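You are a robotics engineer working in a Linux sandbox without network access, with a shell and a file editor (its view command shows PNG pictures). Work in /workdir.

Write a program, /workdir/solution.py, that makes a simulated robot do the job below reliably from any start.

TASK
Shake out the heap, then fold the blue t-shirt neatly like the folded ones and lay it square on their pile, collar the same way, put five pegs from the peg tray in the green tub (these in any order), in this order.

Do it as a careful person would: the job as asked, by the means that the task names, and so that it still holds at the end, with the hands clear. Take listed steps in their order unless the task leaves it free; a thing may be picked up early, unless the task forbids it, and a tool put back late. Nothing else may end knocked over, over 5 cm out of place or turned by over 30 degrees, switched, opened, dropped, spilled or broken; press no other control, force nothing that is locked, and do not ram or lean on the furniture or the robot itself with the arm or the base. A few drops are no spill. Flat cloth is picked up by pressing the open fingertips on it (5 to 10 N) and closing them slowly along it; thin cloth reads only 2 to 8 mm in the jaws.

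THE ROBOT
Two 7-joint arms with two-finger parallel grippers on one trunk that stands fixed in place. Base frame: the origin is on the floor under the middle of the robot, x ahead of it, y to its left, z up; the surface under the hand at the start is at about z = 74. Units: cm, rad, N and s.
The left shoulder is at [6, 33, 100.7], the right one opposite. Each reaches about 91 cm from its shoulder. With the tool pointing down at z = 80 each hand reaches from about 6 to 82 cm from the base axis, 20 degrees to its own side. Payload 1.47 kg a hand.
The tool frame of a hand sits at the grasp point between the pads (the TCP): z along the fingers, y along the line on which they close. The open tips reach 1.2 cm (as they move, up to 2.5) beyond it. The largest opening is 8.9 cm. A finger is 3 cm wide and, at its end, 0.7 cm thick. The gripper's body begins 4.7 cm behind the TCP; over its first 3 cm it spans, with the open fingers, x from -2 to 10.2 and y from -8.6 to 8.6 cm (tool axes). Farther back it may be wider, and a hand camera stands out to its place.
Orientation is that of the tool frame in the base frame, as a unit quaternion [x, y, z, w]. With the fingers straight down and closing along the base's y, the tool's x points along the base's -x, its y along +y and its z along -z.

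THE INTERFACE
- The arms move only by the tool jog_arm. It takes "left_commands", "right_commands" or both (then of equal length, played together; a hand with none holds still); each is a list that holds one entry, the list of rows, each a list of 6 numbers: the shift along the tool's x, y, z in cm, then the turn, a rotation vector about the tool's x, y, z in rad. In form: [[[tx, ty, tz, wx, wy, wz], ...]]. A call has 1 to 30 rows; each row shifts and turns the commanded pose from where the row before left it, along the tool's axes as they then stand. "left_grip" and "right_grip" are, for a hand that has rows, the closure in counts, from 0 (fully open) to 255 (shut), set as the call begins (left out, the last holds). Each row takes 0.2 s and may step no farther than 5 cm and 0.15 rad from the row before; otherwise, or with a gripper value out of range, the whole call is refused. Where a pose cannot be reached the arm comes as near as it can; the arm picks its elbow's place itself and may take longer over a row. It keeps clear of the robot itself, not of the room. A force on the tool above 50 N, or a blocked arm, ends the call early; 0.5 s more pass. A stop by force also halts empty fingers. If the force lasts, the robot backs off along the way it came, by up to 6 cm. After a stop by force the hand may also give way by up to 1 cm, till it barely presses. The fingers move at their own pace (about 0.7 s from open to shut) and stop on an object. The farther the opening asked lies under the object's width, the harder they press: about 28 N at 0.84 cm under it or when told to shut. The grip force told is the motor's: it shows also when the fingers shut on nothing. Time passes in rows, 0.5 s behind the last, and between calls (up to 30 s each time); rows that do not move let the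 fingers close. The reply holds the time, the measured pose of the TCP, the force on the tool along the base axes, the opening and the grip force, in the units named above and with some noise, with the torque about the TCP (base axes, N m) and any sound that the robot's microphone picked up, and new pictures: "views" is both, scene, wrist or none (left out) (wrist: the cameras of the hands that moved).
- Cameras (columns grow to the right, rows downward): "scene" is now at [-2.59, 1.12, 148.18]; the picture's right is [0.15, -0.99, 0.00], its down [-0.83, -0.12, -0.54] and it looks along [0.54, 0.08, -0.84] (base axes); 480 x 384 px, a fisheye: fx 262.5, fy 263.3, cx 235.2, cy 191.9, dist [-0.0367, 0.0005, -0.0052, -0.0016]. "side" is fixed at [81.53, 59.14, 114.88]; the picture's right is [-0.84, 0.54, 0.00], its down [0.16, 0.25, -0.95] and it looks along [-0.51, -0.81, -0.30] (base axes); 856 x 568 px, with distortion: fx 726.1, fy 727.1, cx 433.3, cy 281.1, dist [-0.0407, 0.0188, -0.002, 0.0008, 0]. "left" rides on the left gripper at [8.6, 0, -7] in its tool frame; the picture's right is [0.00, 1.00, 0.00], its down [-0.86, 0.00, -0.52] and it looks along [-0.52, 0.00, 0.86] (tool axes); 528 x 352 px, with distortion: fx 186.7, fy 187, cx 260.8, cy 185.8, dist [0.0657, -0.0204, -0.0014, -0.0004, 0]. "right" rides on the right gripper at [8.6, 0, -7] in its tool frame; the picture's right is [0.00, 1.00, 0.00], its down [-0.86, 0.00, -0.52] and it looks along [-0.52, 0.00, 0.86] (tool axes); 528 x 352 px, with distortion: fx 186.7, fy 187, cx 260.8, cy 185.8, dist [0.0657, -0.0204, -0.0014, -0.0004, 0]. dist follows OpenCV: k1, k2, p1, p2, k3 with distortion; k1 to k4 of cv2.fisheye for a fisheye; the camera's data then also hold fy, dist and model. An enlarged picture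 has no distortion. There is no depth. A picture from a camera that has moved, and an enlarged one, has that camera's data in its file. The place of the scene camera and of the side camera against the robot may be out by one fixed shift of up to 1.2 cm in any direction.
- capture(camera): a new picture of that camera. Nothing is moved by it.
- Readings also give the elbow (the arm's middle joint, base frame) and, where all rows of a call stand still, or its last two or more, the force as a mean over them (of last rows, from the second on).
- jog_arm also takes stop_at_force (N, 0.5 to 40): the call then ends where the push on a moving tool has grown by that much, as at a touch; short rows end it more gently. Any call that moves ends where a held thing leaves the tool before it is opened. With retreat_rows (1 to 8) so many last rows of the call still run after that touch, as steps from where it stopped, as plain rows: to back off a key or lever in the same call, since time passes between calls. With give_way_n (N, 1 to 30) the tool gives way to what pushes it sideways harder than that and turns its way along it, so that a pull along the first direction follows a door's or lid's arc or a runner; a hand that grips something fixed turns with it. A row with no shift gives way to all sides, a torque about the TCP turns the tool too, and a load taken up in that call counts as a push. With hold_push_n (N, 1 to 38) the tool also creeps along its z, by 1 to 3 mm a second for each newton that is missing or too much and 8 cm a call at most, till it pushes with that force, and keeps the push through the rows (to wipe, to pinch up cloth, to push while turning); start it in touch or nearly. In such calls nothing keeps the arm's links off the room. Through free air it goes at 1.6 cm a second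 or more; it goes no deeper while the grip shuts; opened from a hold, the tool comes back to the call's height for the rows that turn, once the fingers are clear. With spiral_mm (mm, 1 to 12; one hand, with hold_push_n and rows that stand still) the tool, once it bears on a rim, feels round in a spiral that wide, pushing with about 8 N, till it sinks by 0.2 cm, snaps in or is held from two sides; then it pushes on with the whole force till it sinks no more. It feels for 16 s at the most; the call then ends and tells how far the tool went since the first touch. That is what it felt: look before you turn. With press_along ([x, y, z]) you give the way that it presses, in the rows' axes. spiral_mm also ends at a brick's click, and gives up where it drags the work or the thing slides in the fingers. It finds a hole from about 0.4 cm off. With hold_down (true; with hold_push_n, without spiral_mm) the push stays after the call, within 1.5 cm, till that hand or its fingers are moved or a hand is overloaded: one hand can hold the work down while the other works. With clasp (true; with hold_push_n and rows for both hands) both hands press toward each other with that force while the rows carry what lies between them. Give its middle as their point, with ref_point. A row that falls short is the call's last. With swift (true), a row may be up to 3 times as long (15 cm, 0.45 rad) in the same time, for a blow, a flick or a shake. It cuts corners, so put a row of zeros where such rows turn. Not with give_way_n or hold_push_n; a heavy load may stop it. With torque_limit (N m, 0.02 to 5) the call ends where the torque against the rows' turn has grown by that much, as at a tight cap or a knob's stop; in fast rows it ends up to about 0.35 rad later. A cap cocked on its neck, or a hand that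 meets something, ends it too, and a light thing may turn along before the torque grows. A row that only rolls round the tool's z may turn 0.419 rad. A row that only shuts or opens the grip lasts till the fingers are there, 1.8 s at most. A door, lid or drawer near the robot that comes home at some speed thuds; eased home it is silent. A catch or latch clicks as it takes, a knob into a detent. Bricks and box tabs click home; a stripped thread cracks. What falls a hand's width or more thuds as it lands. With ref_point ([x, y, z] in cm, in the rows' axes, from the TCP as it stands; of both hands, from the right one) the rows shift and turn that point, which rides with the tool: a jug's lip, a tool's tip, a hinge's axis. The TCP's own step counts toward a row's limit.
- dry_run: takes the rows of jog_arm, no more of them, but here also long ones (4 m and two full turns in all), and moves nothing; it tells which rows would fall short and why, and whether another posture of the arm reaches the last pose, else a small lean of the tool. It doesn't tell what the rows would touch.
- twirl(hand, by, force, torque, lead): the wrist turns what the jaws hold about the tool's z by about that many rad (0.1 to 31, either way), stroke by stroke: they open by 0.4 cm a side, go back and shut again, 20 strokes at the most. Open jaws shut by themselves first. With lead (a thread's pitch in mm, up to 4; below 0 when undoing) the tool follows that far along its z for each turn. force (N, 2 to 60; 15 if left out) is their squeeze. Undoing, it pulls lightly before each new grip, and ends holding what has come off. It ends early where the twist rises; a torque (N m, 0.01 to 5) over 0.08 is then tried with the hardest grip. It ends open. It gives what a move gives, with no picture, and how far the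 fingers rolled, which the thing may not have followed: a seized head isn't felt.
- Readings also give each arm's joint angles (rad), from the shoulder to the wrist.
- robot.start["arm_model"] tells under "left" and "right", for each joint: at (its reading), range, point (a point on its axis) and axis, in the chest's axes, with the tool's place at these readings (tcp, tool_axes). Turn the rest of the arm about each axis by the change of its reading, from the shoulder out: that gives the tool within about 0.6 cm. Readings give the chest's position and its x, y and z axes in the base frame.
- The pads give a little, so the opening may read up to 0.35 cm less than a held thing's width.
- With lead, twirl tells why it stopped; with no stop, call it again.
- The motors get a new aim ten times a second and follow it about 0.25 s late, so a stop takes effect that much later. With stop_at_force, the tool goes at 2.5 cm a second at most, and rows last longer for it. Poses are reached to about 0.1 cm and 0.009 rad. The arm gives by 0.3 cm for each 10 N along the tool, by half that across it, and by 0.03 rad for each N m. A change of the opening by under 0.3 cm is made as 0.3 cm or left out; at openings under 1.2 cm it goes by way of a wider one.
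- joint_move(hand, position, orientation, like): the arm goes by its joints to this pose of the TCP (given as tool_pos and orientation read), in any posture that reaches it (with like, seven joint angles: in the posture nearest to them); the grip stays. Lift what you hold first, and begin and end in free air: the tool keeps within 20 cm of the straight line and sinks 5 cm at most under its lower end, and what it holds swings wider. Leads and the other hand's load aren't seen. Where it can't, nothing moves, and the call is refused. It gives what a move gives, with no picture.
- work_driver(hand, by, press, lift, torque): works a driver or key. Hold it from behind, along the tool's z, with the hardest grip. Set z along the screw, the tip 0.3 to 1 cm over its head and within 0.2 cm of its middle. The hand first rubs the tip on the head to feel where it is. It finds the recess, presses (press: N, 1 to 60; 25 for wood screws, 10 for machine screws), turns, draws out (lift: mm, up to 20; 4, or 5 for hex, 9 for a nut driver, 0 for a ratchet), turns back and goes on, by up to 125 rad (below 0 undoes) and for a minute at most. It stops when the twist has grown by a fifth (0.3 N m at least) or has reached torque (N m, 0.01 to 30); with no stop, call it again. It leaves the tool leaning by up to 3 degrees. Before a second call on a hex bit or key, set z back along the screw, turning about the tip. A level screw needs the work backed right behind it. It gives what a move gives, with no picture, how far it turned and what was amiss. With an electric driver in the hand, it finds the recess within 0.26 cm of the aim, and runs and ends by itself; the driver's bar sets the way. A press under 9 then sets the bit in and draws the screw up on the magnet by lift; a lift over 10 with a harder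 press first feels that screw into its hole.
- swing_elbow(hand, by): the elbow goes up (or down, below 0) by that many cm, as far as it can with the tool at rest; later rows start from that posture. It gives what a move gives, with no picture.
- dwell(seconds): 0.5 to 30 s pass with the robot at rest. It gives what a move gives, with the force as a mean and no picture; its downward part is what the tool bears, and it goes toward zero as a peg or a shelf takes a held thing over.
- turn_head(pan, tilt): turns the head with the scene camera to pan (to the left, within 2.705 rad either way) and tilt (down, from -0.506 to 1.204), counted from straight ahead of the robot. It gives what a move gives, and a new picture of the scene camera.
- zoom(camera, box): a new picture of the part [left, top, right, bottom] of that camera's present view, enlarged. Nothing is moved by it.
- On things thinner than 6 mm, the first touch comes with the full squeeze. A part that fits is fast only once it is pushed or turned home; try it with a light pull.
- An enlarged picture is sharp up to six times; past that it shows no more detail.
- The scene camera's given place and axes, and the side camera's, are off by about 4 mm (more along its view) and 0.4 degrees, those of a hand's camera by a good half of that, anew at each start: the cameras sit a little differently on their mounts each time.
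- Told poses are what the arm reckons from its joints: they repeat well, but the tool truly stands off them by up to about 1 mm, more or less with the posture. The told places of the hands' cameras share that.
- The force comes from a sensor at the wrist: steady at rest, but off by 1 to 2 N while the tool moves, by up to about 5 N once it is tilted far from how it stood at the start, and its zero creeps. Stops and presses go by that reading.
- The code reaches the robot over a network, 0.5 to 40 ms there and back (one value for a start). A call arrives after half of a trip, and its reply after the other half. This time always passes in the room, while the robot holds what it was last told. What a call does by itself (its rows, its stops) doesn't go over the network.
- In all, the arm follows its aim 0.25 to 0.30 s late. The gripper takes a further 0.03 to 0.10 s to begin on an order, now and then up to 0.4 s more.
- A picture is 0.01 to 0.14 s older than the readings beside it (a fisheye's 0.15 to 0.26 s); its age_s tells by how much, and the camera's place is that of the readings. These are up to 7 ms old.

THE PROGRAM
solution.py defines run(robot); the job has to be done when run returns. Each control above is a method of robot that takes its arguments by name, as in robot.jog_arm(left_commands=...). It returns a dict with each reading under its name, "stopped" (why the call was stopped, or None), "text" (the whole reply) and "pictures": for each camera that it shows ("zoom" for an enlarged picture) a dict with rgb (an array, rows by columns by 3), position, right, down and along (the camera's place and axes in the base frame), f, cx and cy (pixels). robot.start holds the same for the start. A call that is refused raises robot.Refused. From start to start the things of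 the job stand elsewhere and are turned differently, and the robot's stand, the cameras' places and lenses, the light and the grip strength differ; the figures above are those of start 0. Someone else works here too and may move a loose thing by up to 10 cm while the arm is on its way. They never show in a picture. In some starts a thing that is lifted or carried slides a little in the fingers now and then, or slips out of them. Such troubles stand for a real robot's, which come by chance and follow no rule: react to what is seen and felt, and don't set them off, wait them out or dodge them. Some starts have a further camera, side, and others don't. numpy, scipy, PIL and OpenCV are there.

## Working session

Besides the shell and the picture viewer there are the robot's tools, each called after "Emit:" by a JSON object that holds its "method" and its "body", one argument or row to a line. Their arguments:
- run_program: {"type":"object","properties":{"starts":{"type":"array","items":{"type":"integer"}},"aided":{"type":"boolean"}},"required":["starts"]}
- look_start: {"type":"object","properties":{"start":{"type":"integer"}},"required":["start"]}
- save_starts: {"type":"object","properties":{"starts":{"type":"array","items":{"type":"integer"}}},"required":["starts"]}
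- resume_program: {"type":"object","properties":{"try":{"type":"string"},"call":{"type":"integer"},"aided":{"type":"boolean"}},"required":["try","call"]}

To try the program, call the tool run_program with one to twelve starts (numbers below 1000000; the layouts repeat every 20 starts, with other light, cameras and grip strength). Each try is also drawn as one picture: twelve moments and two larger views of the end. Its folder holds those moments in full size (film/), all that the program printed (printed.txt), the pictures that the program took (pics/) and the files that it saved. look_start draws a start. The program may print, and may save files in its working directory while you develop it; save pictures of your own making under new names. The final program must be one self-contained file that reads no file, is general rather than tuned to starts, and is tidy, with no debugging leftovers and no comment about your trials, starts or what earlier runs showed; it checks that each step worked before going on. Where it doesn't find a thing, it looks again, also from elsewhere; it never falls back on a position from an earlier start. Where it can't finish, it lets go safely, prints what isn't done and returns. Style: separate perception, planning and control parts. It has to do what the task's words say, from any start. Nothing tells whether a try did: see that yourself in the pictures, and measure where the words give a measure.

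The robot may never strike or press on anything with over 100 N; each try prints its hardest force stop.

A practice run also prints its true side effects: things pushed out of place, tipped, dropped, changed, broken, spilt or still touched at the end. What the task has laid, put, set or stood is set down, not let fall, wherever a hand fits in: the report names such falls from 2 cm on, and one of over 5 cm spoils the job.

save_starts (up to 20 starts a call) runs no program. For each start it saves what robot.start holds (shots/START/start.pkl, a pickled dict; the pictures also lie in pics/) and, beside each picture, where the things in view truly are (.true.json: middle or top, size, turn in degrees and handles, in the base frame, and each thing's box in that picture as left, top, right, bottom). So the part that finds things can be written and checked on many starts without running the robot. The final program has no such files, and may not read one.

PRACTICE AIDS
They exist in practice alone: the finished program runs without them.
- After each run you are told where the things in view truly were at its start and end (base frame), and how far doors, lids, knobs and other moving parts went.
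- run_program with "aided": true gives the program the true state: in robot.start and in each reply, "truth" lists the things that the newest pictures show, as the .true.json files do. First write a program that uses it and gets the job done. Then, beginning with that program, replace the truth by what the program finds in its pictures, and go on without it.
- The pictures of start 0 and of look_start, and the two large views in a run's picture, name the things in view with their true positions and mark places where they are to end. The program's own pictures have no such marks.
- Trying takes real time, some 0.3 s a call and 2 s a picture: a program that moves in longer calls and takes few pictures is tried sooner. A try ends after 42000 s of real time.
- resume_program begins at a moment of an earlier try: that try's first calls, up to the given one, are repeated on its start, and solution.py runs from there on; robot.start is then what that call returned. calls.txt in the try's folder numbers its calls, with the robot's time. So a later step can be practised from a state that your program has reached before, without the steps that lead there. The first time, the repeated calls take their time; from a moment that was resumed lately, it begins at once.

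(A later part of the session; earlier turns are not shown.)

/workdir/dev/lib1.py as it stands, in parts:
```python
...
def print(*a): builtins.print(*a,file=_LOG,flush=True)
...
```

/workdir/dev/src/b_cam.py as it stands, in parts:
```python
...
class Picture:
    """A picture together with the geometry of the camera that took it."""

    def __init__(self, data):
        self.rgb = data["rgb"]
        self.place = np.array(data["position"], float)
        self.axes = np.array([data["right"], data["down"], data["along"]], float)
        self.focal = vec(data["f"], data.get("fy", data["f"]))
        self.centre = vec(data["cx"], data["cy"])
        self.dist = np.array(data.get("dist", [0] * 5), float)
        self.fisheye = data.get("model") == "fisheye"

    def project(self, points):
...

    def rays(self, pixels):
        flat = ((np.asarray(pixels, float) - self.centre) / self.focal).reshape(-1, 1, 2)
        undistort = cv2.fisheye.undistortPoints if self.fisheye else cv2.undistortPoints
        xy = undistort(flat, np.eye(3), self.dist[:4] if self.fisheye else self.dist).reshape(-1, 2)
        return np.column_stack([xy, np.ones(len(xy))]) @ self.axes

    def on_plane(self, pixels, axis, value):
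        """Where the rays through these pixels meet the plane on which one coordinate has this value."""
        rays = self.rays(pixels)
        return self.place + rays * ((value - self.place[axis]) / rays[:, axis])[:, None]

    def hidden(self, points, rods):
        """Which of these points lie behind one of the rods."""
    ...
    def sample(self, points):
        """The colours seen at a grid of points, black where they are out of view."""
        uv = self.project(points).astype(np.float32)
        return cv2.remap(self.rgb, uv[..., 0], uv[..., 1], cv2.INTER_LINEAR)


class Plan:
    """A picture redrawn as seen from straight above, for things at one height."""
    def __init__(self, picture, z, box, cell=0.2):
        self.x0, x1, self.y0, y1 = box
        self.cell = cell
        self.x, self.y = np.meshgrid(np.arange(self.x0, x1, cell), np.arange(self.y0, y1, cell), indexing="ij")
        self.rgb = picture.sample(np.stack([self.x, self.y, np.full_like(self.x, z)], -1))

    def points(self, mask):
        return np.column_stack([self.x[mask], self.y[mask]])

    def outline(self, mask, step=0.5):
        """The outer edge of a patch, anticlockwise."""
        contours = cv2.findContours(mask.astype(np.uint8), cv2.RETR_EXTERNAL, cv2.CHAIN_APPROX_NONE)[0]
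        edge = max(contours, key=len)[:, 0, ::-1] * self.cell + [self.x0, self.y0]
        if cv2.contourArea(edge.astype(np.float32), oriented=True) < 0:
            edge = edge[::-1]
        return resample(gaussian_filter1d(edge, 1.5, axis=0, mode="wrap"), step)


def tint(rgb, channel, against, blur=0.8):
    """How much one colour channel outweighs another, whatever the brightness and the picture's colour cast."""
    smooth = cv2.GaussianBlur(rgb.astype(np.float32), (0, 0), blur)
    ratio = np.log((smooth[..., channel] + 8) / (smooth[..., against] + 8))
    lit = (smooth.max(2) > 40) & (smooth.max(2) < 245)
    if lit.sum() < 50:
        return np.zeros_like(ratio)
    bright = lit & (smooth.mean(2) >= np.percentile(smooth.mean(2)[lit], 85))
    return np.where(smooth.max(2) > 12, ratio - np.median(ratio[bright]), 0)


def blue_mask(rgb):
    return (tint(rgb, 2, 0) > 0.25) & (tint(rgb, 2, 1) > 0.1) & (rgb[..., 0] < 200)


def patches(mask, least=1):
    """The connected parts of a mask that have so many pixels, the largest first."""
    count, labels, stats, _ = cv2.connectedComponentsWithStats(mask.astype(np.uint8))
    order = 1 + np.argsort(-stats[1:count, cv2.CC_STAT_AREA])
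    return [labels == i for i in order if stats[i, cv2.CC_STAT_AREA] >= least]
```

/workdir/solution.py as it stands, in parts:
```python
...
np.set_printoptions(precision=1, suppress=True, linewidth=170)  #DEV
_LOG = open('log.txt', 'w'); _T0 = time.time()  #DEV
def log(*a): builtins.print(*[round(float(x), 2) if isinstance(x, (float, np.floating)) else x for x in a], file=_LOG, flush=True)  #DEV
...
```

View /workdir/tmp/a.png

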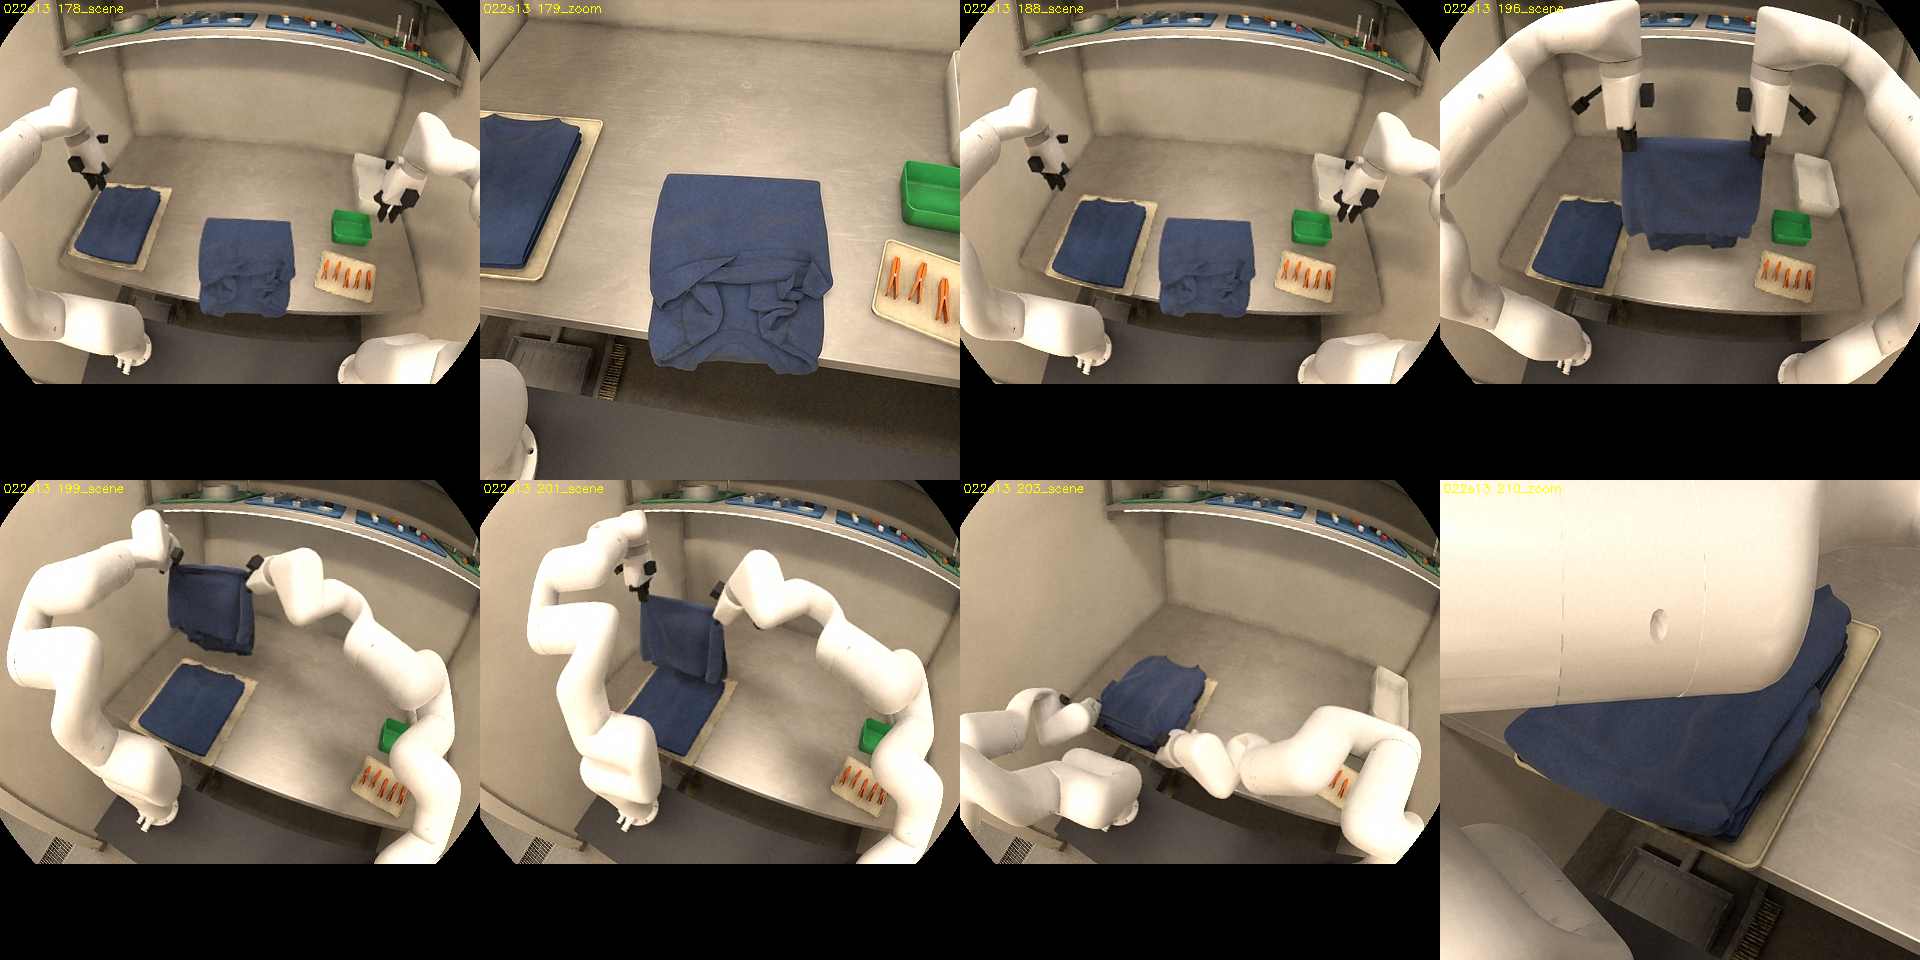

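```bash
cd /workdir
cp -r dev/src dev/src_old; cd dev/src; git -C /workdir status >/dev/null 2>&1
cat > a_head.py <<'E'
"""Shakes out a t-shirt, folds it, lays it on the pile and puts five pegs in the tub.

Lengths are in cm and angles in rad. On a shirt, u runs from the collar to the hem and v to the left of that.
"""
import cv2
import numpy as np
from scipy.ndimage import gaussian_filter1d
from scipy.optimize import least_squares
from scipy.spatial import cKDTree
from scipy.spatial.transform import Rotation
import time, json, builtins  #DEV
np.set_printoptions(precision=1, suppress=True, linewidth=170)  #DEV
_LOG = open('log.txt', 'w'); _T0 = time.time()  #DEV
def _r(x): return round(float(x), 2) if isinstance(x, (float, np.floating)) else {k: _r(v) for k, v in x.items()} if isinstance(x, dict) else [_r(v) for v in x] if isinstance(x, (list, tuple)) else x  #DEV
def log(*a): builtins.print(*[_r(x) for x in a], file=_LOG, flush=True)  #DEV

TABLE = 74.0
SIDE = {"left": 1, "right": -1}
OTHER = {"left": "right", "right": "left"}


class Trouble(Exception):
    """A step that could not be done."""


# ---------------------------------------------------------------- geometry

def vec(*values):
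    return np.array(values, float)


def norm(v):
    return float(np.linalg.norm(v))


def unit(v):
    return v / max(norm(v), 1e-9)


def heading(angle):
    return vec(np.cos(angle), np.sin(angle))


def bearing(v):
    return float(np.arctan2(v[1], v[0]))


def leftward(v):
    return vec(-v[1], v[0])


def wrap(angle, period=2 * np.pi):
    return (angle + period / 2) % period - period / 2


def turn(rotvec):
    return Rotation.from_rotvec(rotvec).as_matrix()


def rotvec(matrix):
    return Rotation.from_matrix(matrix).as_rotvec()


def distances(points, point):
    return np.linalg.norm(points - point, axis=-1)


def at_height(points, z):
    return np.concatenate([points, np.full(np.shape(points)[:-1] + (1,), z)], -1)


def resample(points, step):
    """Points at equal distances along a closed polyline."""
    points = np.vstack([points, points[:1]])
    run_length = np.r_[0, np.cumsum(np.linalg.norm(np.diff(points, axis=0), axis=1))]
    at = np.arange(0, run_length[-1], step)
    return np.column_stack([np.interp(at, run_length, column) for column in points.T])


def normals(outline, span):
    """The outward normals of an anticlockwise outline."""
    along = np.roll(outline, -span, 0) - np.roll(outline, span, 0)
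    return along[:, ::-1] * [1, -1] / (np.linalg.norm(along, axis=1, keepdims=True) + 1e-9)


class Frame:
    """Axes u and v on the table."""

    def __init__(self, origin, yaw):
        self.origin, self.yaw = vec(*origin), float(yaw)
        self.u, self.v = heading(yaw), leftward(heading(yaw))

    def at(self, u, v):
        return self.origin + np.multiply.outer(u, self.u) + np.multiply.outer(v, self.v)

    def local(self, points):
        return (points - self.origin) @ np.column_stack([self.u, self.v])
    def __repr__(self): return f"<{self.origin} {np.degrees(self.yaw):.1f} {getattr(self, 'size', '')}>"  #DEV


class Box(Frame):
    """A rectangle around its origin."""

    def __init__(self, origin, yaw, size):
        super().__init__(origin, yaw)
        self.size = vec(*size)

    @classmethod
    def around(cls, points):
        yaw = wrap(np.radians(cv2.minAreaRect(points.astype(np.float32))[2]), np.pi / 2)
        return cls.aligned(points, yaw)

    @classmethod
    def aligned(cls, points, yaw):
        frame = Frame((0, 0), yaw)
        local = frame.local(points)
        return cls(frame.at(*(local.min(0) + local.max(0)) / 2), yaw, np.ptp(local, axis=0))

    def corners(self):
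        return self.at(*(np.array([(1, 1), (-1, 1), (-1, -1), (1, -1)]) * self.size / 2).T)

    def gap(self, points):
        """How far the points lie outside; below 0 inside."""
        beyond = np.abs(self.local(points)) - self.size / 2
        return np.linalg.norm(np.maximum(beyond, 0), axis=-1) + np.minimum(beyond.max(-1), 0)


E
python3 - <<'E'
s=open('/workdir/dev/src/b_cam.py').read()
s=s.replace('''    def __init__(self, data):
        self.rgb = data["rgb"]
        self.place = np.array(data["position"], float)
        self.axes = np.array([data["right"], data["down"], data["along"]], float)
''','''    def __init__(self, data, mount_error=np.zeros(6)):
        self.data, self.rgb = data, data["rgb"]
        self.place = np.array(data["position"], float) + mount_error[:3]
        self.axes = np.array([data["right"], data["down"], data["along"]], float) @ turn(mount_error[3:]).T
''')
s=s.replace('''    def rays(self, pixels):
        flat = ((np.asarray(pixels, float) - self.centre) / self.focal).reshape(-1, 1, 2)
        undistort = cv2.fisheye.undistortPoints if self.fisheye else cv2.undistortPoints
        xy = undistort(flat, np.eye(3), self.dist[:4] if self.fisheye else self.dist).reshape(-1, 2)
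        return np.column_stack([xy, np.ones(len(xy))]) @ self.axes

    def on_plane(self, pixels, axis, value):
        """Where the rays through these pixels meet the plane on which one coordinate has this value."""
        rays = self.rays(pixels)
        return self.place + rays * ((value - self.place[axis]) / rays[:, axis])[:, None]
''','''    def cast(self, points, z):
        """Where the lines of sight through these points reach a height."""
        rays = points - self.place
        return (self.place + rays * (z - self.place[2]) / rays[:, 2:])[:, :2]
''')
s=s.replace('''        self.rgb = picture.sample(np.stack([self.x, self.y, np.full_like(self.x, z)], -1))

    def points(self, mask):
        return np.column_stack([self.x[mask], self.y[mask]])
''','''        self.rgb = picture.sample(np.stack([self.x, self.y, np.full_like(self.x, z)], -1))

    def points(self, mask):
        return np.column_stack([self.x[mask], self.y[mask]])

    def cells(self, points):
        return ((points - [self.x0, self.y0]) / self.cell)[..., ::-1].astype(np.float32)

    def values(self, image, points):
        cells = self.cells(points)
        flat = cells.reshape(-1, cells.shape[-2], 2)
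        return cv2.remap(image, flat, None, cv2.INTER_LINEAR, borderMode=cv2.BORDER_REPLICATE).reshape(cells.shape[:-1])

    def cover(self, points, margin):
        """The mask of the hull of these points, grown by a margin."""
        hull = cv2.convexHull(self.cells(points).round().astype(np.int32))
        mask = cv2.fillConvexPoly(np.zeros(self.x.shape, np.uint8), hull, 1)
        return cv2.polylines(mask, [hull], True, 1, 1 + int(2 * margin / self.cell)) > 0

    def patches(self, mask, least):
        """The connected parts of a mask that have so many square cm, the largest first."""
        count, labels, stats, _ = cv2.connectedComponentsWithStats(mask.astype(np.uint8))
        order = 1 + np.argsort(-stats[1:count, cv2.CC_STAT_AREA])
        return [labels == i for i in order if stats[i, cv2.CC_STAT_AREA] * self.cell ** 2 >= least]
''')
s=s[:s.index('def patches(mask, least=1)')]+'''def green_mask(rgb):
    return (tint(rgb, 1, 0) > 0.25) & (tint(rgb, 1, 2) > 0.08)


def orange_mask(rgb):
    return (tint(rgb, 0, 1) > 0.16) & (tint(rgb, 0, 2) > 0.35) & (rgb[..., 0] > 50)


def window(point, reach):
    return point[0] - reach, point[0] + reach, point[1] - reach, point[1] + reach


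'''
open('/workdir/dev/src/b_cam.py','w').write(s)
E
cat > c_see.py <<'E'
WHOLE_TABLE = (20, 105, -72, 88)
TRAY_RIM, TUB_RIM, PEG_LEVEL = TABLE + 1.2, TABLE + 6, TABLE + 1.8

LENGTH, HALF_WIDTH, SLEEVE_TIP = 68.0, 23.3, (17.0, 35.0)
HALF_PATTERN = [(2.2, 0), (1.6, 4), (0, 7.3), (1.8, 9.5), (6.3, 21), SLEEVE_TIP, (28, 28.7), (26.5, HALF_WIDTH),
                (LENGTH, HALF_WIDTH)]
PATTERN = resample(np.array([(u, -v) for u, v in HALF_PATTERN] + HALF_PATTERN[:0:-1]), 1.5)


class Room:
    """What stands on the table."""

    def __init__(self, edge, pile, top, tray, peg_tray, tub):
        self.edge, self.pile, self.top, self.tray, self.peg_tray, self.tub = edge, pile, top, tray, peg_tray, tub

    def clearance(self, points):
        """How far these points are from the trays, the tub and the table's edge."""
        gaps = [box.gap(points) for box in (self.tray, self.peg_tray, self.tub)]
        return np.min(gaps + [points[..., 0] - self.edge], 0)


def find_table_edge(picture, y):
    """The x at which the bright table top ends toward the robot."""
    plan = Plan(picture, TABLE, (10, 40, y - 20, y + 20))
    light = np.log(plan.rgb.mean(2) + 10)
    rise = gaussian_filter1d(np.median(np.gradient(light, axis=0), axis=1), 1.5)
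    peak = (rise >= np.roll(rise, 1)) & (rise >= np.roll(rise, -1)) & (rise > 0.35 * rise.max())
    return float(plan.x[peak, 0].max())


def find_pile(picture, top, box=WHOLE_TABLE):
    """The rectangle of the largest blue thing that fills one, with its outline."""
    plan = Plan(picture, top, box, 0.25)
    for patch in plan.patches(blue_mask(plan.rgb), 500):
        outline = plan.outline(patch)
        pile = Box.around(outline)
        if cv2.contourArea(outline.astype(np.float32)) > 0.78 * pile.size.prod():
            pile.outline = outline
            return pile
    return None


def find_tub(picture, box=WHOLE_TABLE):
    """The green tub's rim, with u across its narrow way."""
    plan = Plan(picture, TUB_RIM, box, 0.25)
    for patch in plan.patches(green_mask(plan.rgb), 60):
        tub = Box.around(plan.points(patch))
        if tub.size[0] > tub.size[1]:
            tub = Box(tub.origin, wrap(tub.yaw + np.pi / 2, np.pi), tub.size[::-1])
        if tub.size[1] < 26:
            return tub
    return None


def find_pegs(picture, box=WHOLE_TABLE, cell=0.2):
    """The orange pegs, with u along each."""
    plan = Plan(picture, PEG_LEVEL, box, cell)
    mask = cv2.morphologyEx(orange_mask(plan.rgb).astype(np.uint8), cv2.MORPH_CLOSE, np.ones((3, 3), np.uint8))
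    pegs = []
    for patch in plan.patches(mask, 3):
        points = plan.points(patch)
        along = np.linalg.svd(points - points.mean(0), full_matrices=False)[2][0]
        peg = Box.aligned(points, wrap(bearing(along), np.pi))
        if 4.5 < peg.size[0] < 11 and peg.size[1] < 5:
            pegs.append(peg)
    return pegs


def fit_tray(picture, guess, reach, turns, ends=True):
    """A cream tray near a guess, by the step in yellowness at its rim. Without ends only its sides are fitted."""
    plan = Plan(picture, TRAY_RIM, window(guess.origin, norm(guess.size) / 2 + reach + 1))
    yellow = tint(plan.rgb, 1, 2)
    yellow = np.where(blue_mask(plan.rgb) | orange_mask(plan.rgb) | green_mask(plan.rgb), np.nan, yellow)
    shifts, along = np.arange(-reach, reach, 0.1)[:, None], np.linspace(-0.35, 0.35, 40)[None]
    best = -np.inf, guess
    for yaw in guess.yaw + np.arange(-turns, turns + 0.001, 0.01):
        frame, total, limits = Frame(guess.origin, yaw), 0, np.outer(guess.size / 2, [-1, 1])
        for axis, end in np.ndindex(2, 2):
            if axis == 0 and not ends:
                continue
            out = (guess.size[axis] / 2 + shifts) * (2 * end - 1)
            line = np.broadcast_arrays(out, along * guess.size[1 - axis])
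            rows = plan.values(yellow, frame.at(*(line[::-1] if axis else line)))
            step = np.nan_to_num(np.clip(rows[:-6] - rows[6:], -0.06, 0.06)).mean(1)
            total += step.max()
            limits[axis, end] = out[np.argmax(gaussian_filter1d(step, 2)) + 3, 0]
        if total > best[0]:
            best = total, Box(frame.at(*limits.mean(1)), yaw, np.ptp(limits, axis=1))
    return best[1]


def find_linen_tray(picture, pile):
    return fit_tray(picture, Box(pile.origin, pile.yaw, pile.size + [2, 5.5]), 2.5, 0.05, ends=False)


def find_peg_tray(picture, pegs):
    row = Box.around(np.vstack([peg.corners() for peg in pegs]))
    return fit_tray(picture, Box(row.origin, row.yaw, row.size + [6, 3]), 2.5, 0.12)


def outline_shift(picture, seen, true):
    """How far a thing's outline is seen off its true place, by the edges that face away from the camera."""
    outward = normals(true, 3)
    away = np.sum(outward * (true - picture.place[:2]), axis=1) > 0.15 * distances(true, picture.place[:2])
    true, outward, tree, shift = true[away], outward[away], cKDTree(seen), np.zeros(2)
    for tolerance in (4, 3, 2, 1, 0.7, 0.5):
        misfit = np.sum((seen[tree.query(true + shift)[1]] - true - shift) * outward, axis=1)
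        near = np.abs(misfit) < tolerance
        shift += np.linalg.lstsq(outward[near], misfit[near], rcond=None)[0]
    return shift


def find_mount_error(picture, seen, true):
    """The least shift and turn of the head camera that bring places seen with it onto their true ones."""
    pixels = picture.project(seen)

    def misfit(error):
        off = Picture(picture.data, error).project(true) - pixels
        return np.r_[off.ravel() / 0.5, error[:3] / 0.8, error[3:] / 0.005]

    return least_squares(misfit, np.zeros(6), x_scale=[1] * 3 + [0.01] * 3).x


class Cloth:
    """The outline of the loose shirt, without the stretches where an arm or the pile hides it."""

    def __init__(self, picture, room, rods, z=TABLE + 0.6):
        plan = Plan(picture, z, (room.edge - 12, 105, -50, 80), 0.25)
        corners = room.pile.corners()
        pile = np.vstack([picture.cast(at_height(corners, level), z) for level in (TABLE, room.top)])
        parts = plan.patches(blue_mask(plan.rgb) & ~plan.cover(pile, 0.9), 20)
        outlines = [plan.outline(part) for part in parts if plan.points(part)[:, 0].max() > room.edge + 3]
        if not outlines:
            raise Trouble("the shirt is not in sight")
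        self.all, self.all_outward = np.vstack(outlines), np.vstack([normals(outline, 4) for outline in outlines])
        cut = plan.cover(pile, 1.6) | (cv2.erode(plan.rgb.max(2), np.ones((7, 7))) == 0)
        self.sure = ~picture.hidden(at_height(self.all, z), rods) & (plan.values(np.float32(cut), self.all) < 0.5)
        if self.sure.sum() < 20:
            raise Trouble("the shirt is hidden")
        self.points, self.outward = self.all[self.sure], self.all_outward[self.sure]
        self.middle = plan.points(parts[0]).mean(0)
        self.picture = picture

    def tip(self, direction, near=None, within=5.0):
        """The point that stands out farthest in a direction, or None."""
        points = self.points if near is None else self.points[distances(self.points, near) < within]
        return points[np.argmax(points @ direction)] if len(points) else None

    def pointing(self, tip):
        """The direction in which the cloth points at a tip."""
        return unit(tip - self.all[distances(self.all, tip) < 4].mean(0))

    def reach(self, frame, axis, sign, at, band=1.0):
        """How far the cloth reaches along one axis of a frame, at a place on the other; nan where it isn't seen."""
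        local = frame.local(self.points)
        found = sign * local[np.abs(local[:, 1 - axis] - at) < band, axis]
        return float(found.max()) if len(found) else np.nan


class Shirt(Frame):
    """Where a flat shirt would lie to explain most of an outline, as far as that lies before x = limit."""

    def __init__(self, cloth, limit=np.inf):
        pattern, pattern_out = PATTERN @ [1, 1j], normals(PATTERN, 1) @ [1, 1j]
        edge, edge_out, tree = cloth.all @ [1, 1j], cloth.all_outward @ [1, 1j], cKDTree(cloth.all)
        usable = cloth.sure & (edge.real < limit)
        seeds = np.flatnonzero(usable)[::max(1, usable.sum() // 24)]
        if not len(seeds):
            raise Trouble("no part of the shirt lies flat")
        spin = edge_out[seeds, None] / pattern_out
        spin, shift = spin.ravel(), (edge[seeds, None] - spin * pattern).ravel()
        for keep, tolerance in [(150, 2.5)] + [(60, 2.5)] * 4 + [(20, 1.8)] * 5 + [(8, 1.2)] * 6 + [(1, 1.2)]:
            placed = spin[:, None] * pattern + shift[:, None]
            gap, nearest = tree.query(np.stack([placed.real, placed.imag], -1))
            counts = usable[nearest] & (placed.real < limit)
            met = counts & (gap < tolerance) & ((edge_out[nearest] / (spin[:, None] * pattern_out)).real > 0.85)
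            bare = counts & (gap > tolerance + 0.5) & (((placed - edge[nearest]) / edge_out[nearest]).real > 0)
            score = met.sum(1) - 0.7 * bare.sum(1)
            best = np.argsort(-score)[:keep]
            weight, goal = (met[best] + 1e-6) / (met[best] + 1e-6).sum(1, keepdims=True), edge[nearest[best]]
            pattern_middle, goal_middle = (weight * pattern).sum(1), (weight * goal).sum(1)
            spin = (weight * (goal - goal_middle[:, None]) * np.conj(pattern - pattern_middle[:, None])).sum(1)
            spin /= np.abs(spin) + 1e-12
            shift = goal_middle - spin * pattern_middle
        super().__init__((shift[0].real, shift[0].imag), np.angle(spin[0]))
        self.cloth, self.met, self.score = cloth, met[best[0]], 1.5 * score[best[0]]

    def share(self, u, v):
        """The share of the pattern's edge between these bounds that is seen in its place."""
        return self.met[np.all((PATTERN >= [u[0], min(v)]) & (PATTERN <= [u[1], max(v)]), axis=1)].mean()

    def shows_hem(self):
        sides = [self.share((LENGTH - 16, LENGTH - 1), (side * 22, side * 25)) for side in (1, -1)]
        return self.share((LENGTH - 1, LENGTH + 1), (-23, 23)) > 0.7 and min(sides) > 0.45

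    def shows_shoulder(self, side):
        return self.share((0, 16), (side * 8, side * 34)) > 0.5 and self.share((0, 4), (-12, 12)) > 0.45


def find_collar(cloth, frame):
    """The point midway between the neck's corners, near a frame's origin."""
    local = frame.local(cloth.points)
    corners = []
    for side in (1, -1):
        near = local[(np.abs(side * local[:, 1] - 7.3) < 4) & (local[:, 0] < 16)]
        if not len(near):
            raise Trouble("the collar is not in sight")
        corners.append(near[np.argmin(near[:, 0])])
    u, v = np.mean(corners, 0)
    return frame.at(u, v if abs(corners[0][1] - corners[1][1] - 14.6) < 2.2 else 0)


def scoop_contrast(picture, collar):
    """How clearly the seam of a neck that is cut deep, as at a shirt's front, shows in this frame."""
    plan = Plan(picture, TABLE + 0.8, window(collar.at(6, 0), 17), 0.1)
    light = np.log(plan.rgb.mean(2).astype(np.float32) + 5)
    seams = np.clip(cv2.GaussianBlur(light, (0, 0), 4.5) - cv2.GaussianBlur(light, (0, 0), 1.2), -0.05, 0.05)
    depth, middle, bend, v = np.meshgrid(np.arange(6.5, 12, 0.1), np.arange(-2, 2.1, 0.5), np.arange(0.05, 0.13, 0.01),
                                         np.linspace(-6, 6, 40), indexing="ij")
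    return float(plan.values(seams, collar.at(depth - bend * v ** 2, middle + v)).mean(-1).max())


E
cd /workdir; cat > dev/off.py <<'E'
import json,sys,glob
from PIL import Image
exec(open('/workdir/dev/src/a_head.py').read().replace("open('log.txt', 'w')","sys.stdout"))
for _f in ('b_cam','c_see','d_plan'):
    try: exec(open(f'/workdir/dev/src/{_f}.py').read())
    except FileNotFoundError: pass
def load(f,err=np.zeros(6)):
    d=json.load(open(f[:-4]+'.json')); d['rgb']=np.array(Image.open(f).convert('RGB')); return Picture(d,err)
def show(rgb,f='/workdir/tmp/a.png'): Image.fromarray(rgb).save(f)
E
cat > tmp/t3.py <<'E'
exec(open('/workdir/dev/off.py').read())
np.set_printoptions(precision=2)
for s in (1,3,6,7,11,14,16,18):
    T=json.load(open(f'/workdir/runs/010_start{s}/t0.json')); g=lambda n:[t for t in T if t['name']==n]
    D=f'/workdir/runs/010_start{s}/pics/'; t0=time.time()
    sc=load(D+'005_scene.png'); L=load(D+'007_left.png'); R=load(D+'017_right.png')
    err=lambda b,t:(None if b is None else (b.origin-t['centre'][:2],round(np.degrees(wrap(b.yaw-np.radians(t['yaw']),np.pi/2)),1),b.size))
    tp=max(g('folded t-shirt'),key=lambda t:t['centre'][2])
    p0=find_pile(sc,77); p=find_pile(L,78.4,window(vec(*tp['centre'][:2]),30)); tr=find_linen_tray(L,p)
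    print(s,'pile scene',err(p0,tp),'wrist',err(p,tp),'tray',err(tr,g('linen tray')[0]),'edge',find_table_edge(sc,8))
    pg=find_pegs(R); print('   pegs scene',len(find_pegs(sc)),'wrist',len(pg),'tray',err(find_peg_tray(R,pg),g('peg tray')[0]) if pg else None,'tub',err(find_tub(sc),g('green tub')[0]))
    for f in sorted(glob.glob(D+'*_right.png'))[2:]:
        P=load(f); tcp=P.place[:2]-8.6*np.array(P.data['right'])[[1,0]]*[-1,1]; ps=find_pegs(P,window(tcp,14),0.1); tb=find_tub(P,window(tcp,18))
        t=min(g('peg'),key=lambda t:norm(t['centre'][:2]-tcp))
        if norm(t['centre'][:2]-tcp)<1: print('     ',f[-13:-4],len(ps),err(min(ps,key=lambda p:norm(p.origin-tcp)),t) if ps else None)
        else: print('     ',f[-13:-4],'tub',err(tb,g('green tub')[0]))
    print('   t',time.time()-t0)
E
python3 tmp/t3.py 2>&1 | sed 's/array//g;s/np.float64//g' | cut -c1-250
```

```text
1 pile scene (([-2.07, -0.47]), (0.3), ([34.25, 29.2 ])) wrist (([ 0.51, -0.11]), (-0.1), ([33.69, 27.01])) tray (([ 0.1 , -0.01]), (0.4), ([35.69, 33.51])) edge 25.799999999999944
   pegs scene 5 wrist 5 tray (([ 0.41, -0.09]), (0.8), ([15.02, 20.8 ])) tub (([-2.12,  0.14]), (0.0), ([14.55, 16.49]))
      018_right 4 (([ 0.1 , -0.08]), (-0.6), ([7.69, 2.04]))
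      023_right tub (([ 0.27, -0.05]), (0.0), ([12.13, 14.98]))
      030_right 4 (([ 0.15, -0.13]), (-0.3), ([7.59, 1.86]))
      035_right tub (([ 0.19, -0.08]), (0.0), ([12.13, 14.92]))
      041_right 3 (([ 0.05, -0.15]), (-0.8), ([7.57, 1.94]))
      046_right tub (([ 0.23, -0.06]), (0.0), ([12.13, 14.92]))
      053_right 2 (([ 0.12, -0.12]), (-1.6), ([7.54, 1.94]))
      058_right tub (([ 0.22, -0.09]), (0.0), ([12.13, 14.98]))
      064_right 1 (([ 0.06, -0.17]), (-1.1), ([7.43, 1.77]))
      069_right tub (([ 0.22, -0.08]), (0.0), ([12.07, 14.92]))
      076_right tub (([ 0.17, -0.02]), (0.3), ([12.06, 15.08]))
   t 1.5130293369293213
3 pile scene (([-1.29, -1.23]), (0.3), ([34.96, 28.1 ])) wrist (([0.25, 0.09]), (-0.5), ([34.1 , 26.99])) tray (([-0.25, -0.01]), (0.5), ([36.1 , 33.69])) edge 25.999999999999943
   pegs scene 2 wrist 5 tray (([ 0.16, -0.21]), (1.6), ([15.11, 21.09])) tub (([-2.18, -0.32]), (-1.0), ([15.58, 17.02]))
      018_right 4 (([ 0.04, -0.14]), (0.1), ([7.75, 1.89]))
      023_right tub (([ 0.21, -0.03]), (-0.1), ([12.34, 15.17]))
      030_right 4 (([ 0.14, -0.15]), (0.2), ([7.51, 1.74]))
      035_right tub (([ 0.11, -0.11]), (-0.3), ([12.51, 15.17]))
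      041_right 3 (([ 0.11, -0.11]), (0.3), ([7.54, 1.75]))
      046_right tub (([ 0.16, -0.06]), (-0.3), ([12.41, 15.17]))
      053_right 2 (([ 0.15, -0.09]), (-0.2), ([7.52, 1.68]))
      058_right tub (([ 0.29, -0.05]), (-0.8), ([12.31, 15.23]))
      064_right 1 (([ 0.13, -0.12]), (0.1), ([7.59, 1.74]))
      070_right tub (([ 0.21, -0.09]), (-0.3), ([12.36, 15.17]))
      076_right tub None
   t 1.4227232933044434
6 pile scene (([-0.41,  0.4 ]), (0.0), ([34.69, 28.5 ])) wrist (([0.32, 0.5 ]), (0.0), ([34.14, 27.  ])) tray (([-0.08,  0.45]), (0.0), ([36.14, 33.6 ])) edge 22.199999999999957
   pegs scene 5 wrist 5 tray (([0.28, 0.33]), (0.6), ([15.01, 20.75])) tub (([-0.35,  1.33]), (-4.0), ([15.5 , 16.75]))
      018_right 4 (([0.21, 0.45]), (0.8), ([7.54, 1.77]))
      023_right tub (([0.06, 0.51]), (-0.2), ([12.56, 14.93]))
      030_right 4 (([0.12, 0.34]), (0.7), ([7.62, 1.74]))
      035_right tub (([0.19, 0.51]), (-0.1), ([12.32, 14.93]))
      041_right 3 (([0.23, 0.42]), (0.3), ([7.5 , 1.76]))
      047_right tub (([0.16, 0.57]), (0.1), ([12.29, 15.02]))
      053_right 2 (([0.14, 0.35]), (0.9), ([7.42, 1.69]))
      058_right tub (([0.09, 0.53]), (-0.2), ([12.42, 14.92]))
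      065_right 1 (([0.22, 0.39]), (0.5), ([7.36, 1.69]))
      070_right tub (([0.18, 0.51]), (-0.1), ([12.18, 14.92]))
      076_right tub (([0.19, 0.48]), (-0.8), ([12.09, 14.96]))
   t 1.381847858428955
7 pile scene (([-0.28,  1.89]), (0.6), ([35.12, 29.06])) wrist (([0.13, 0.26]), (0.9), ([33.85, 26.72])) tray (([-0.38,  0.46]), (0.3), ([35.85, 33.42])) edge 21.999999999999957
   pegs scene 5 wrist 5 tray (([0.12, 0.14]), (-1.0), ([14.97, 20.73])) tub (([-0.76,  2.04]), (0.5), ([15.46, 15.48]))
      019_right 4 (([-0.3 ,  0.06]), (-1.7), ([7.68, 2.05]))
      024_right tub (([-0.09, -0.02]), (0.3), ([12.05, 14.93]))
      030_right 4 (([-0.23,  0.06]), (-1.2), ([7.71, 2.02]))
      035_right tub (([-0.11,  0.  ]), (0.1), ([12.06, 14.93]))
      041_right 3 (([-0.29, -0.02]), (-1.2), ([7.61, 1.89]))
      046_right tub (([-0.25,  0.02]), (0.4), ([12.34, 14.86]))
      053_right 2 (([-0.19,  0.03]), (-1.4), ([7.44, 1.82]))
      058_right tub (([-0.12,  0.01]), (0.1), ([12.17, 14.91]))
      064_right 1 (([-0.33,  0.06]), (-1.2), ([7.41, 1.81]))
      069_right tub (([-0.13,  0.04]), (0.3), ([12.06, 14.82]))
      075_right tub (([-0.4 ,  0.05]), (-0.3), ([12.13, 14.89]))
   t 1.3664498329162598
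11 pile scene (([-2.61, -0.34]), (1.2), ([34.91, 28.14])) wrist (([ 0.17, -0.4 ]), (0.5), ([34.02, 27.02])) tray (([-0.24, -0.25]), (-0.0), ([36.02, 33.82])) edge 25.199999999999946
   pegs scene 0 wrist 5 tray (([0.3 , 0.03]), (2.2), ([14.81, 20.77])) tub (([-2.43,  1.05]), (0.2), ([15.42, 17.  ]))
      017_right 4 (([ 0.29, -0.09]), (0.1), ([7.5 , 1.86]))
      022_right tub (([ 0.49, -0.04]), (-0.6), ([11.83, 14.77]))
      029_right 4 (([ 0.27, -0.11]), (-0.1), ([7.65, 1.85]))
      034_right tub (([0.37, 0.03]), (-0.6), ([12.  , 14.84]))
      040_right 3 (([ 0.24, -0.09]), (-0.2), ([7.66, 1.86]))
      045_right tub (([ 0.44, -0.01]), (-1.6), ([11.92, 14.91]))
      052_right 2 (([ 0.34, -0.09]), (-0.3), ([7.42, 1.69]))
      057_right tub (([0.45, 0.01]), (-1.6), ([11.91, 14.88]))
      063_right 1 (([ 0.21, -0.13]), (-0.1), ([7.39, 1.69]))
      068_right tub (([0.45, 0.01]), (-1.8), ([11.86, 14.92]))
      075_right tub (([-0.23, -0.08]), (-3.0), ([11.5, 15. ]))
   t 1.3031351566314697
14 pile scene (([1.24, 0.77]), (0.9), ([35.21, 29.78])) wrist (([ 0.29, -0.02]), (1.3), ([33.79, 26.95])) tray (([-0.19,  0.28]), (-0.4), ([35.79, 33.65])) edge 28.399999999999935
   pegs scene 5 wrist 5 tray (([0.21, 0.17]), (-0.7), ([15.03, 21.  ])) tub (([1.2 , 0.45]), (0.9), ([14.54, 17.78]))
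      018_right 4 (([0.01, 0.13]), (-0.2), ([7.89, 2.2 ]))
      023_right tub (([0.27, 0.17]), (0.3), ([12.24, 15.03]))
      030_right 4 (([0.07, 0.11]), (0.0), ([7.73, 1.96]))
      035_right tub (([0.23, 0.05]), (-0.8), ([12.26, 15.03]))
      041_right 3 (([0.12, 0.06]), (-0.2), ([7.6, 1.8]))
      046_right tub (([0.26, 0.12]), (-0.0), ([12.24, 15.02]))
      053_right 2 (([0.01, 0.16]), (0.1), ([7.51, 1.77]))
      058_right tub (([0.28, 0.12]), (-0.3), ([12.19, 15.08]))
      064_right 1 (([0.05, 0.09]), (-0.1), ([7.42, 1.71]))
      069_right tub (([0.26, 0.11]), (-0.6), ([12.23, 15.18]))
      075_right tub (([0.23, 0.08]), (0.2), ([12.1 , 15.01]))
   t 1.3850975036621094
16 pile scene (([-0.81, -0.95]), (-1.0), ([34.78, 28.5 ])) wrist (([0.59, 0.38]), (-1.0), ([33.68, 26.75])) tray (([0.09, 0.32]), (0.6), ([35.68, 33.55])) edge 21.39999999999996
   pegs scene 5 wrist 5 tray (([0.31, 0.06]), (1.2), ([14.87, 20.56])) tub (([-1.3 , -0.39]), (0.0), ([15.02, 16.91]))
      019_right 5 (([0.12, 0.01]), (0.3), ([7.52, 1.67]))
      024_right tub (([0.18, 0.03]), (-0.3), ([12.14, 14.6 ]))
      030_right 4 (([0.28, 0.08]), (0.5), ([7.42, 1.66]))
      035_right tub (([0.18, 0.17]), (-0.8), ([11.97, 14.67]))
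      041_right 3 (([0.18, 0.06]), (0.3), ([7.52, 1.68]))
      046_right tub (([0.27, 0.1 ]), (-1.1), ([11.85, 14.62]))
      053_right 2 (([ 0.24, -0.  ]), (0.1), ([7.35, 1.58]))
      058_right tub (([0.27, 0.11]), (-1.1), ([11.85, 14.65]))
      064_right 1 (([0.17, 0.02]), (0.4), ([7.36, 1.65]))
      069_right tub (([0.18, 0.15]), (-0.6), ([11.98, 14.59]))
      075_right tub (([-0.  ,  0.14]), (-0.8), ([11.88, 14.83]))
   t 1.3298897743225098
18 pile scene (([ 0.76, -0.56]), (0.3), ([34.71, 28.99])) wrist (([0.2 , 0.12]), (0.0), ([33.9 , 26.75])) tray (([-0.2 ,  0.12]), (0.0), ([35.9 , 33.65])) edge 21.799999999999958
   pegs scene 3 wrist 5 tray (([0.33, 0.06]), (0.3), ([14.99, 20.94])) tub (([-0.42, -0.21]), (-0.8), ([15.79, 15.97]))
      018_right 5 (([-0.02,  0.04]), (-0.6), ([7.66, 1.94]))
      023_right tub (([0.29, 0.03]), (-0.1), ([12.06, 14.88]))
      030_right 4 (([0.01, 0.02]), (-0.3), ([7.58, 1.9 ]))
      035_right tub (([0.11, 0.04]), (0.3), ([12.39, 14.8 ]))
      041_right 3 (([0.03, 0.03]), (-0.0), ([7.59, 1.87]))
      046_right tub (([ 0.1, -0. ]), (0.7), ([12.42, 14.83]))
      053_right 2 (([0.09, 0.05]), (-0.5), ([7.53, 1.86]))
      058_right tub (([ 0.16, -0.02]), (-0.1), ([12.31, 14.98]))
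      064_right 1 (([0.02, 0.02]), (-0.2), ([7.54, 1.9 ]))
      069_right tub (([0.12, 0.02]), (-0.1), ([12.31, 14.79]))
      076_right tub (([0.07, 0.1 ]), (-0.1), ([11.88, 14.76]))
   t 1.376863718032837
```

```bash
cd /workdir; cat > tmp/t4.py <<'E'
exec(open('/workdir/dev/off.py').read())
s=6; T=json.load(open(f'/workdir/runs/010_start{s}/t0.json')); g=lambda n:[t for t in T if t['name']==n]
print(g('folded t-shirt'),g('linen tray'))
ims=[]
for f in ('006_left','007_left','008_left','010_left','005_scene','000_side'):
    P=load(f'/workdir/runs/010_start{s}/pics/{f}.png'); im=cv2.resize((255*(P.rgb/255.)**0.6).astype(np.uint8),None,fx=2,fy=2,interpolation=cv2.INTER_CUBIC)
    for t,col in zip(sorted(g('folded t-shirt'),key=lambda t:-t['centre'][2])[:1]+g('linen tray'),[(255,0,0),(0,255,0)]):
        b=Box(t['centre'][:2],np.radians(t['yaw']),t['size'][:2]); q=resample(b.corners(),0.5)
        for p in P.project(at_height(q,t['foot_top_z'][1]))*2+0.5: cv2.circle(im,tuple(int(x) for x in p),1,col,-1)
    if f=='005_scene': im=cv2.resize(im[330:630,50:450],(960,720),interpolation=cv2.INTER_CUBIC)
    o=np.zeros((704,1056,3),np.uint8); h,w=min(704,im.shape[0]),min(1056,im.shape[1]); o[:h,:w]=im[-h:,-w:] if 'side' in f else im[:h,:w]; ims.append(o)
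show(cv2.resize(np.vstack([np.hstack(ims[:2]),np.hstack(ims[2:4]),np.hstack(ims[4:])]),None,fx=0.8,fy=0.8,interpolation=cv2.INTER_AREA))
E
python3 tmp/t4.py
```

```text
[{'name': 'folded t-shirt', 'centre': [47.5, 54.6, 77.4], 'size': [28.6, 37.2, 2.0], 'yaw': -90.0, 'tilt': 0, 'foot_top_z': [76.5, 78.4]}, {'name': 'folded t-shirt', 'centre': [48.8, 54.8, 75.4], 'size': [28.6, 37.2, 2.0], 'yaw': -91.0, 'tilt': 0, 'foot_top_z': [74.1, 76.7]}] [{'name': 'linen tray', 'centre': [47.9, 54.7, 74.6], 'size': [34.0, 39.0, 1.2], 'yaw': -90.0, 'tilt': 0, 'foot_top_z': [74.0, 75.2]}]
```

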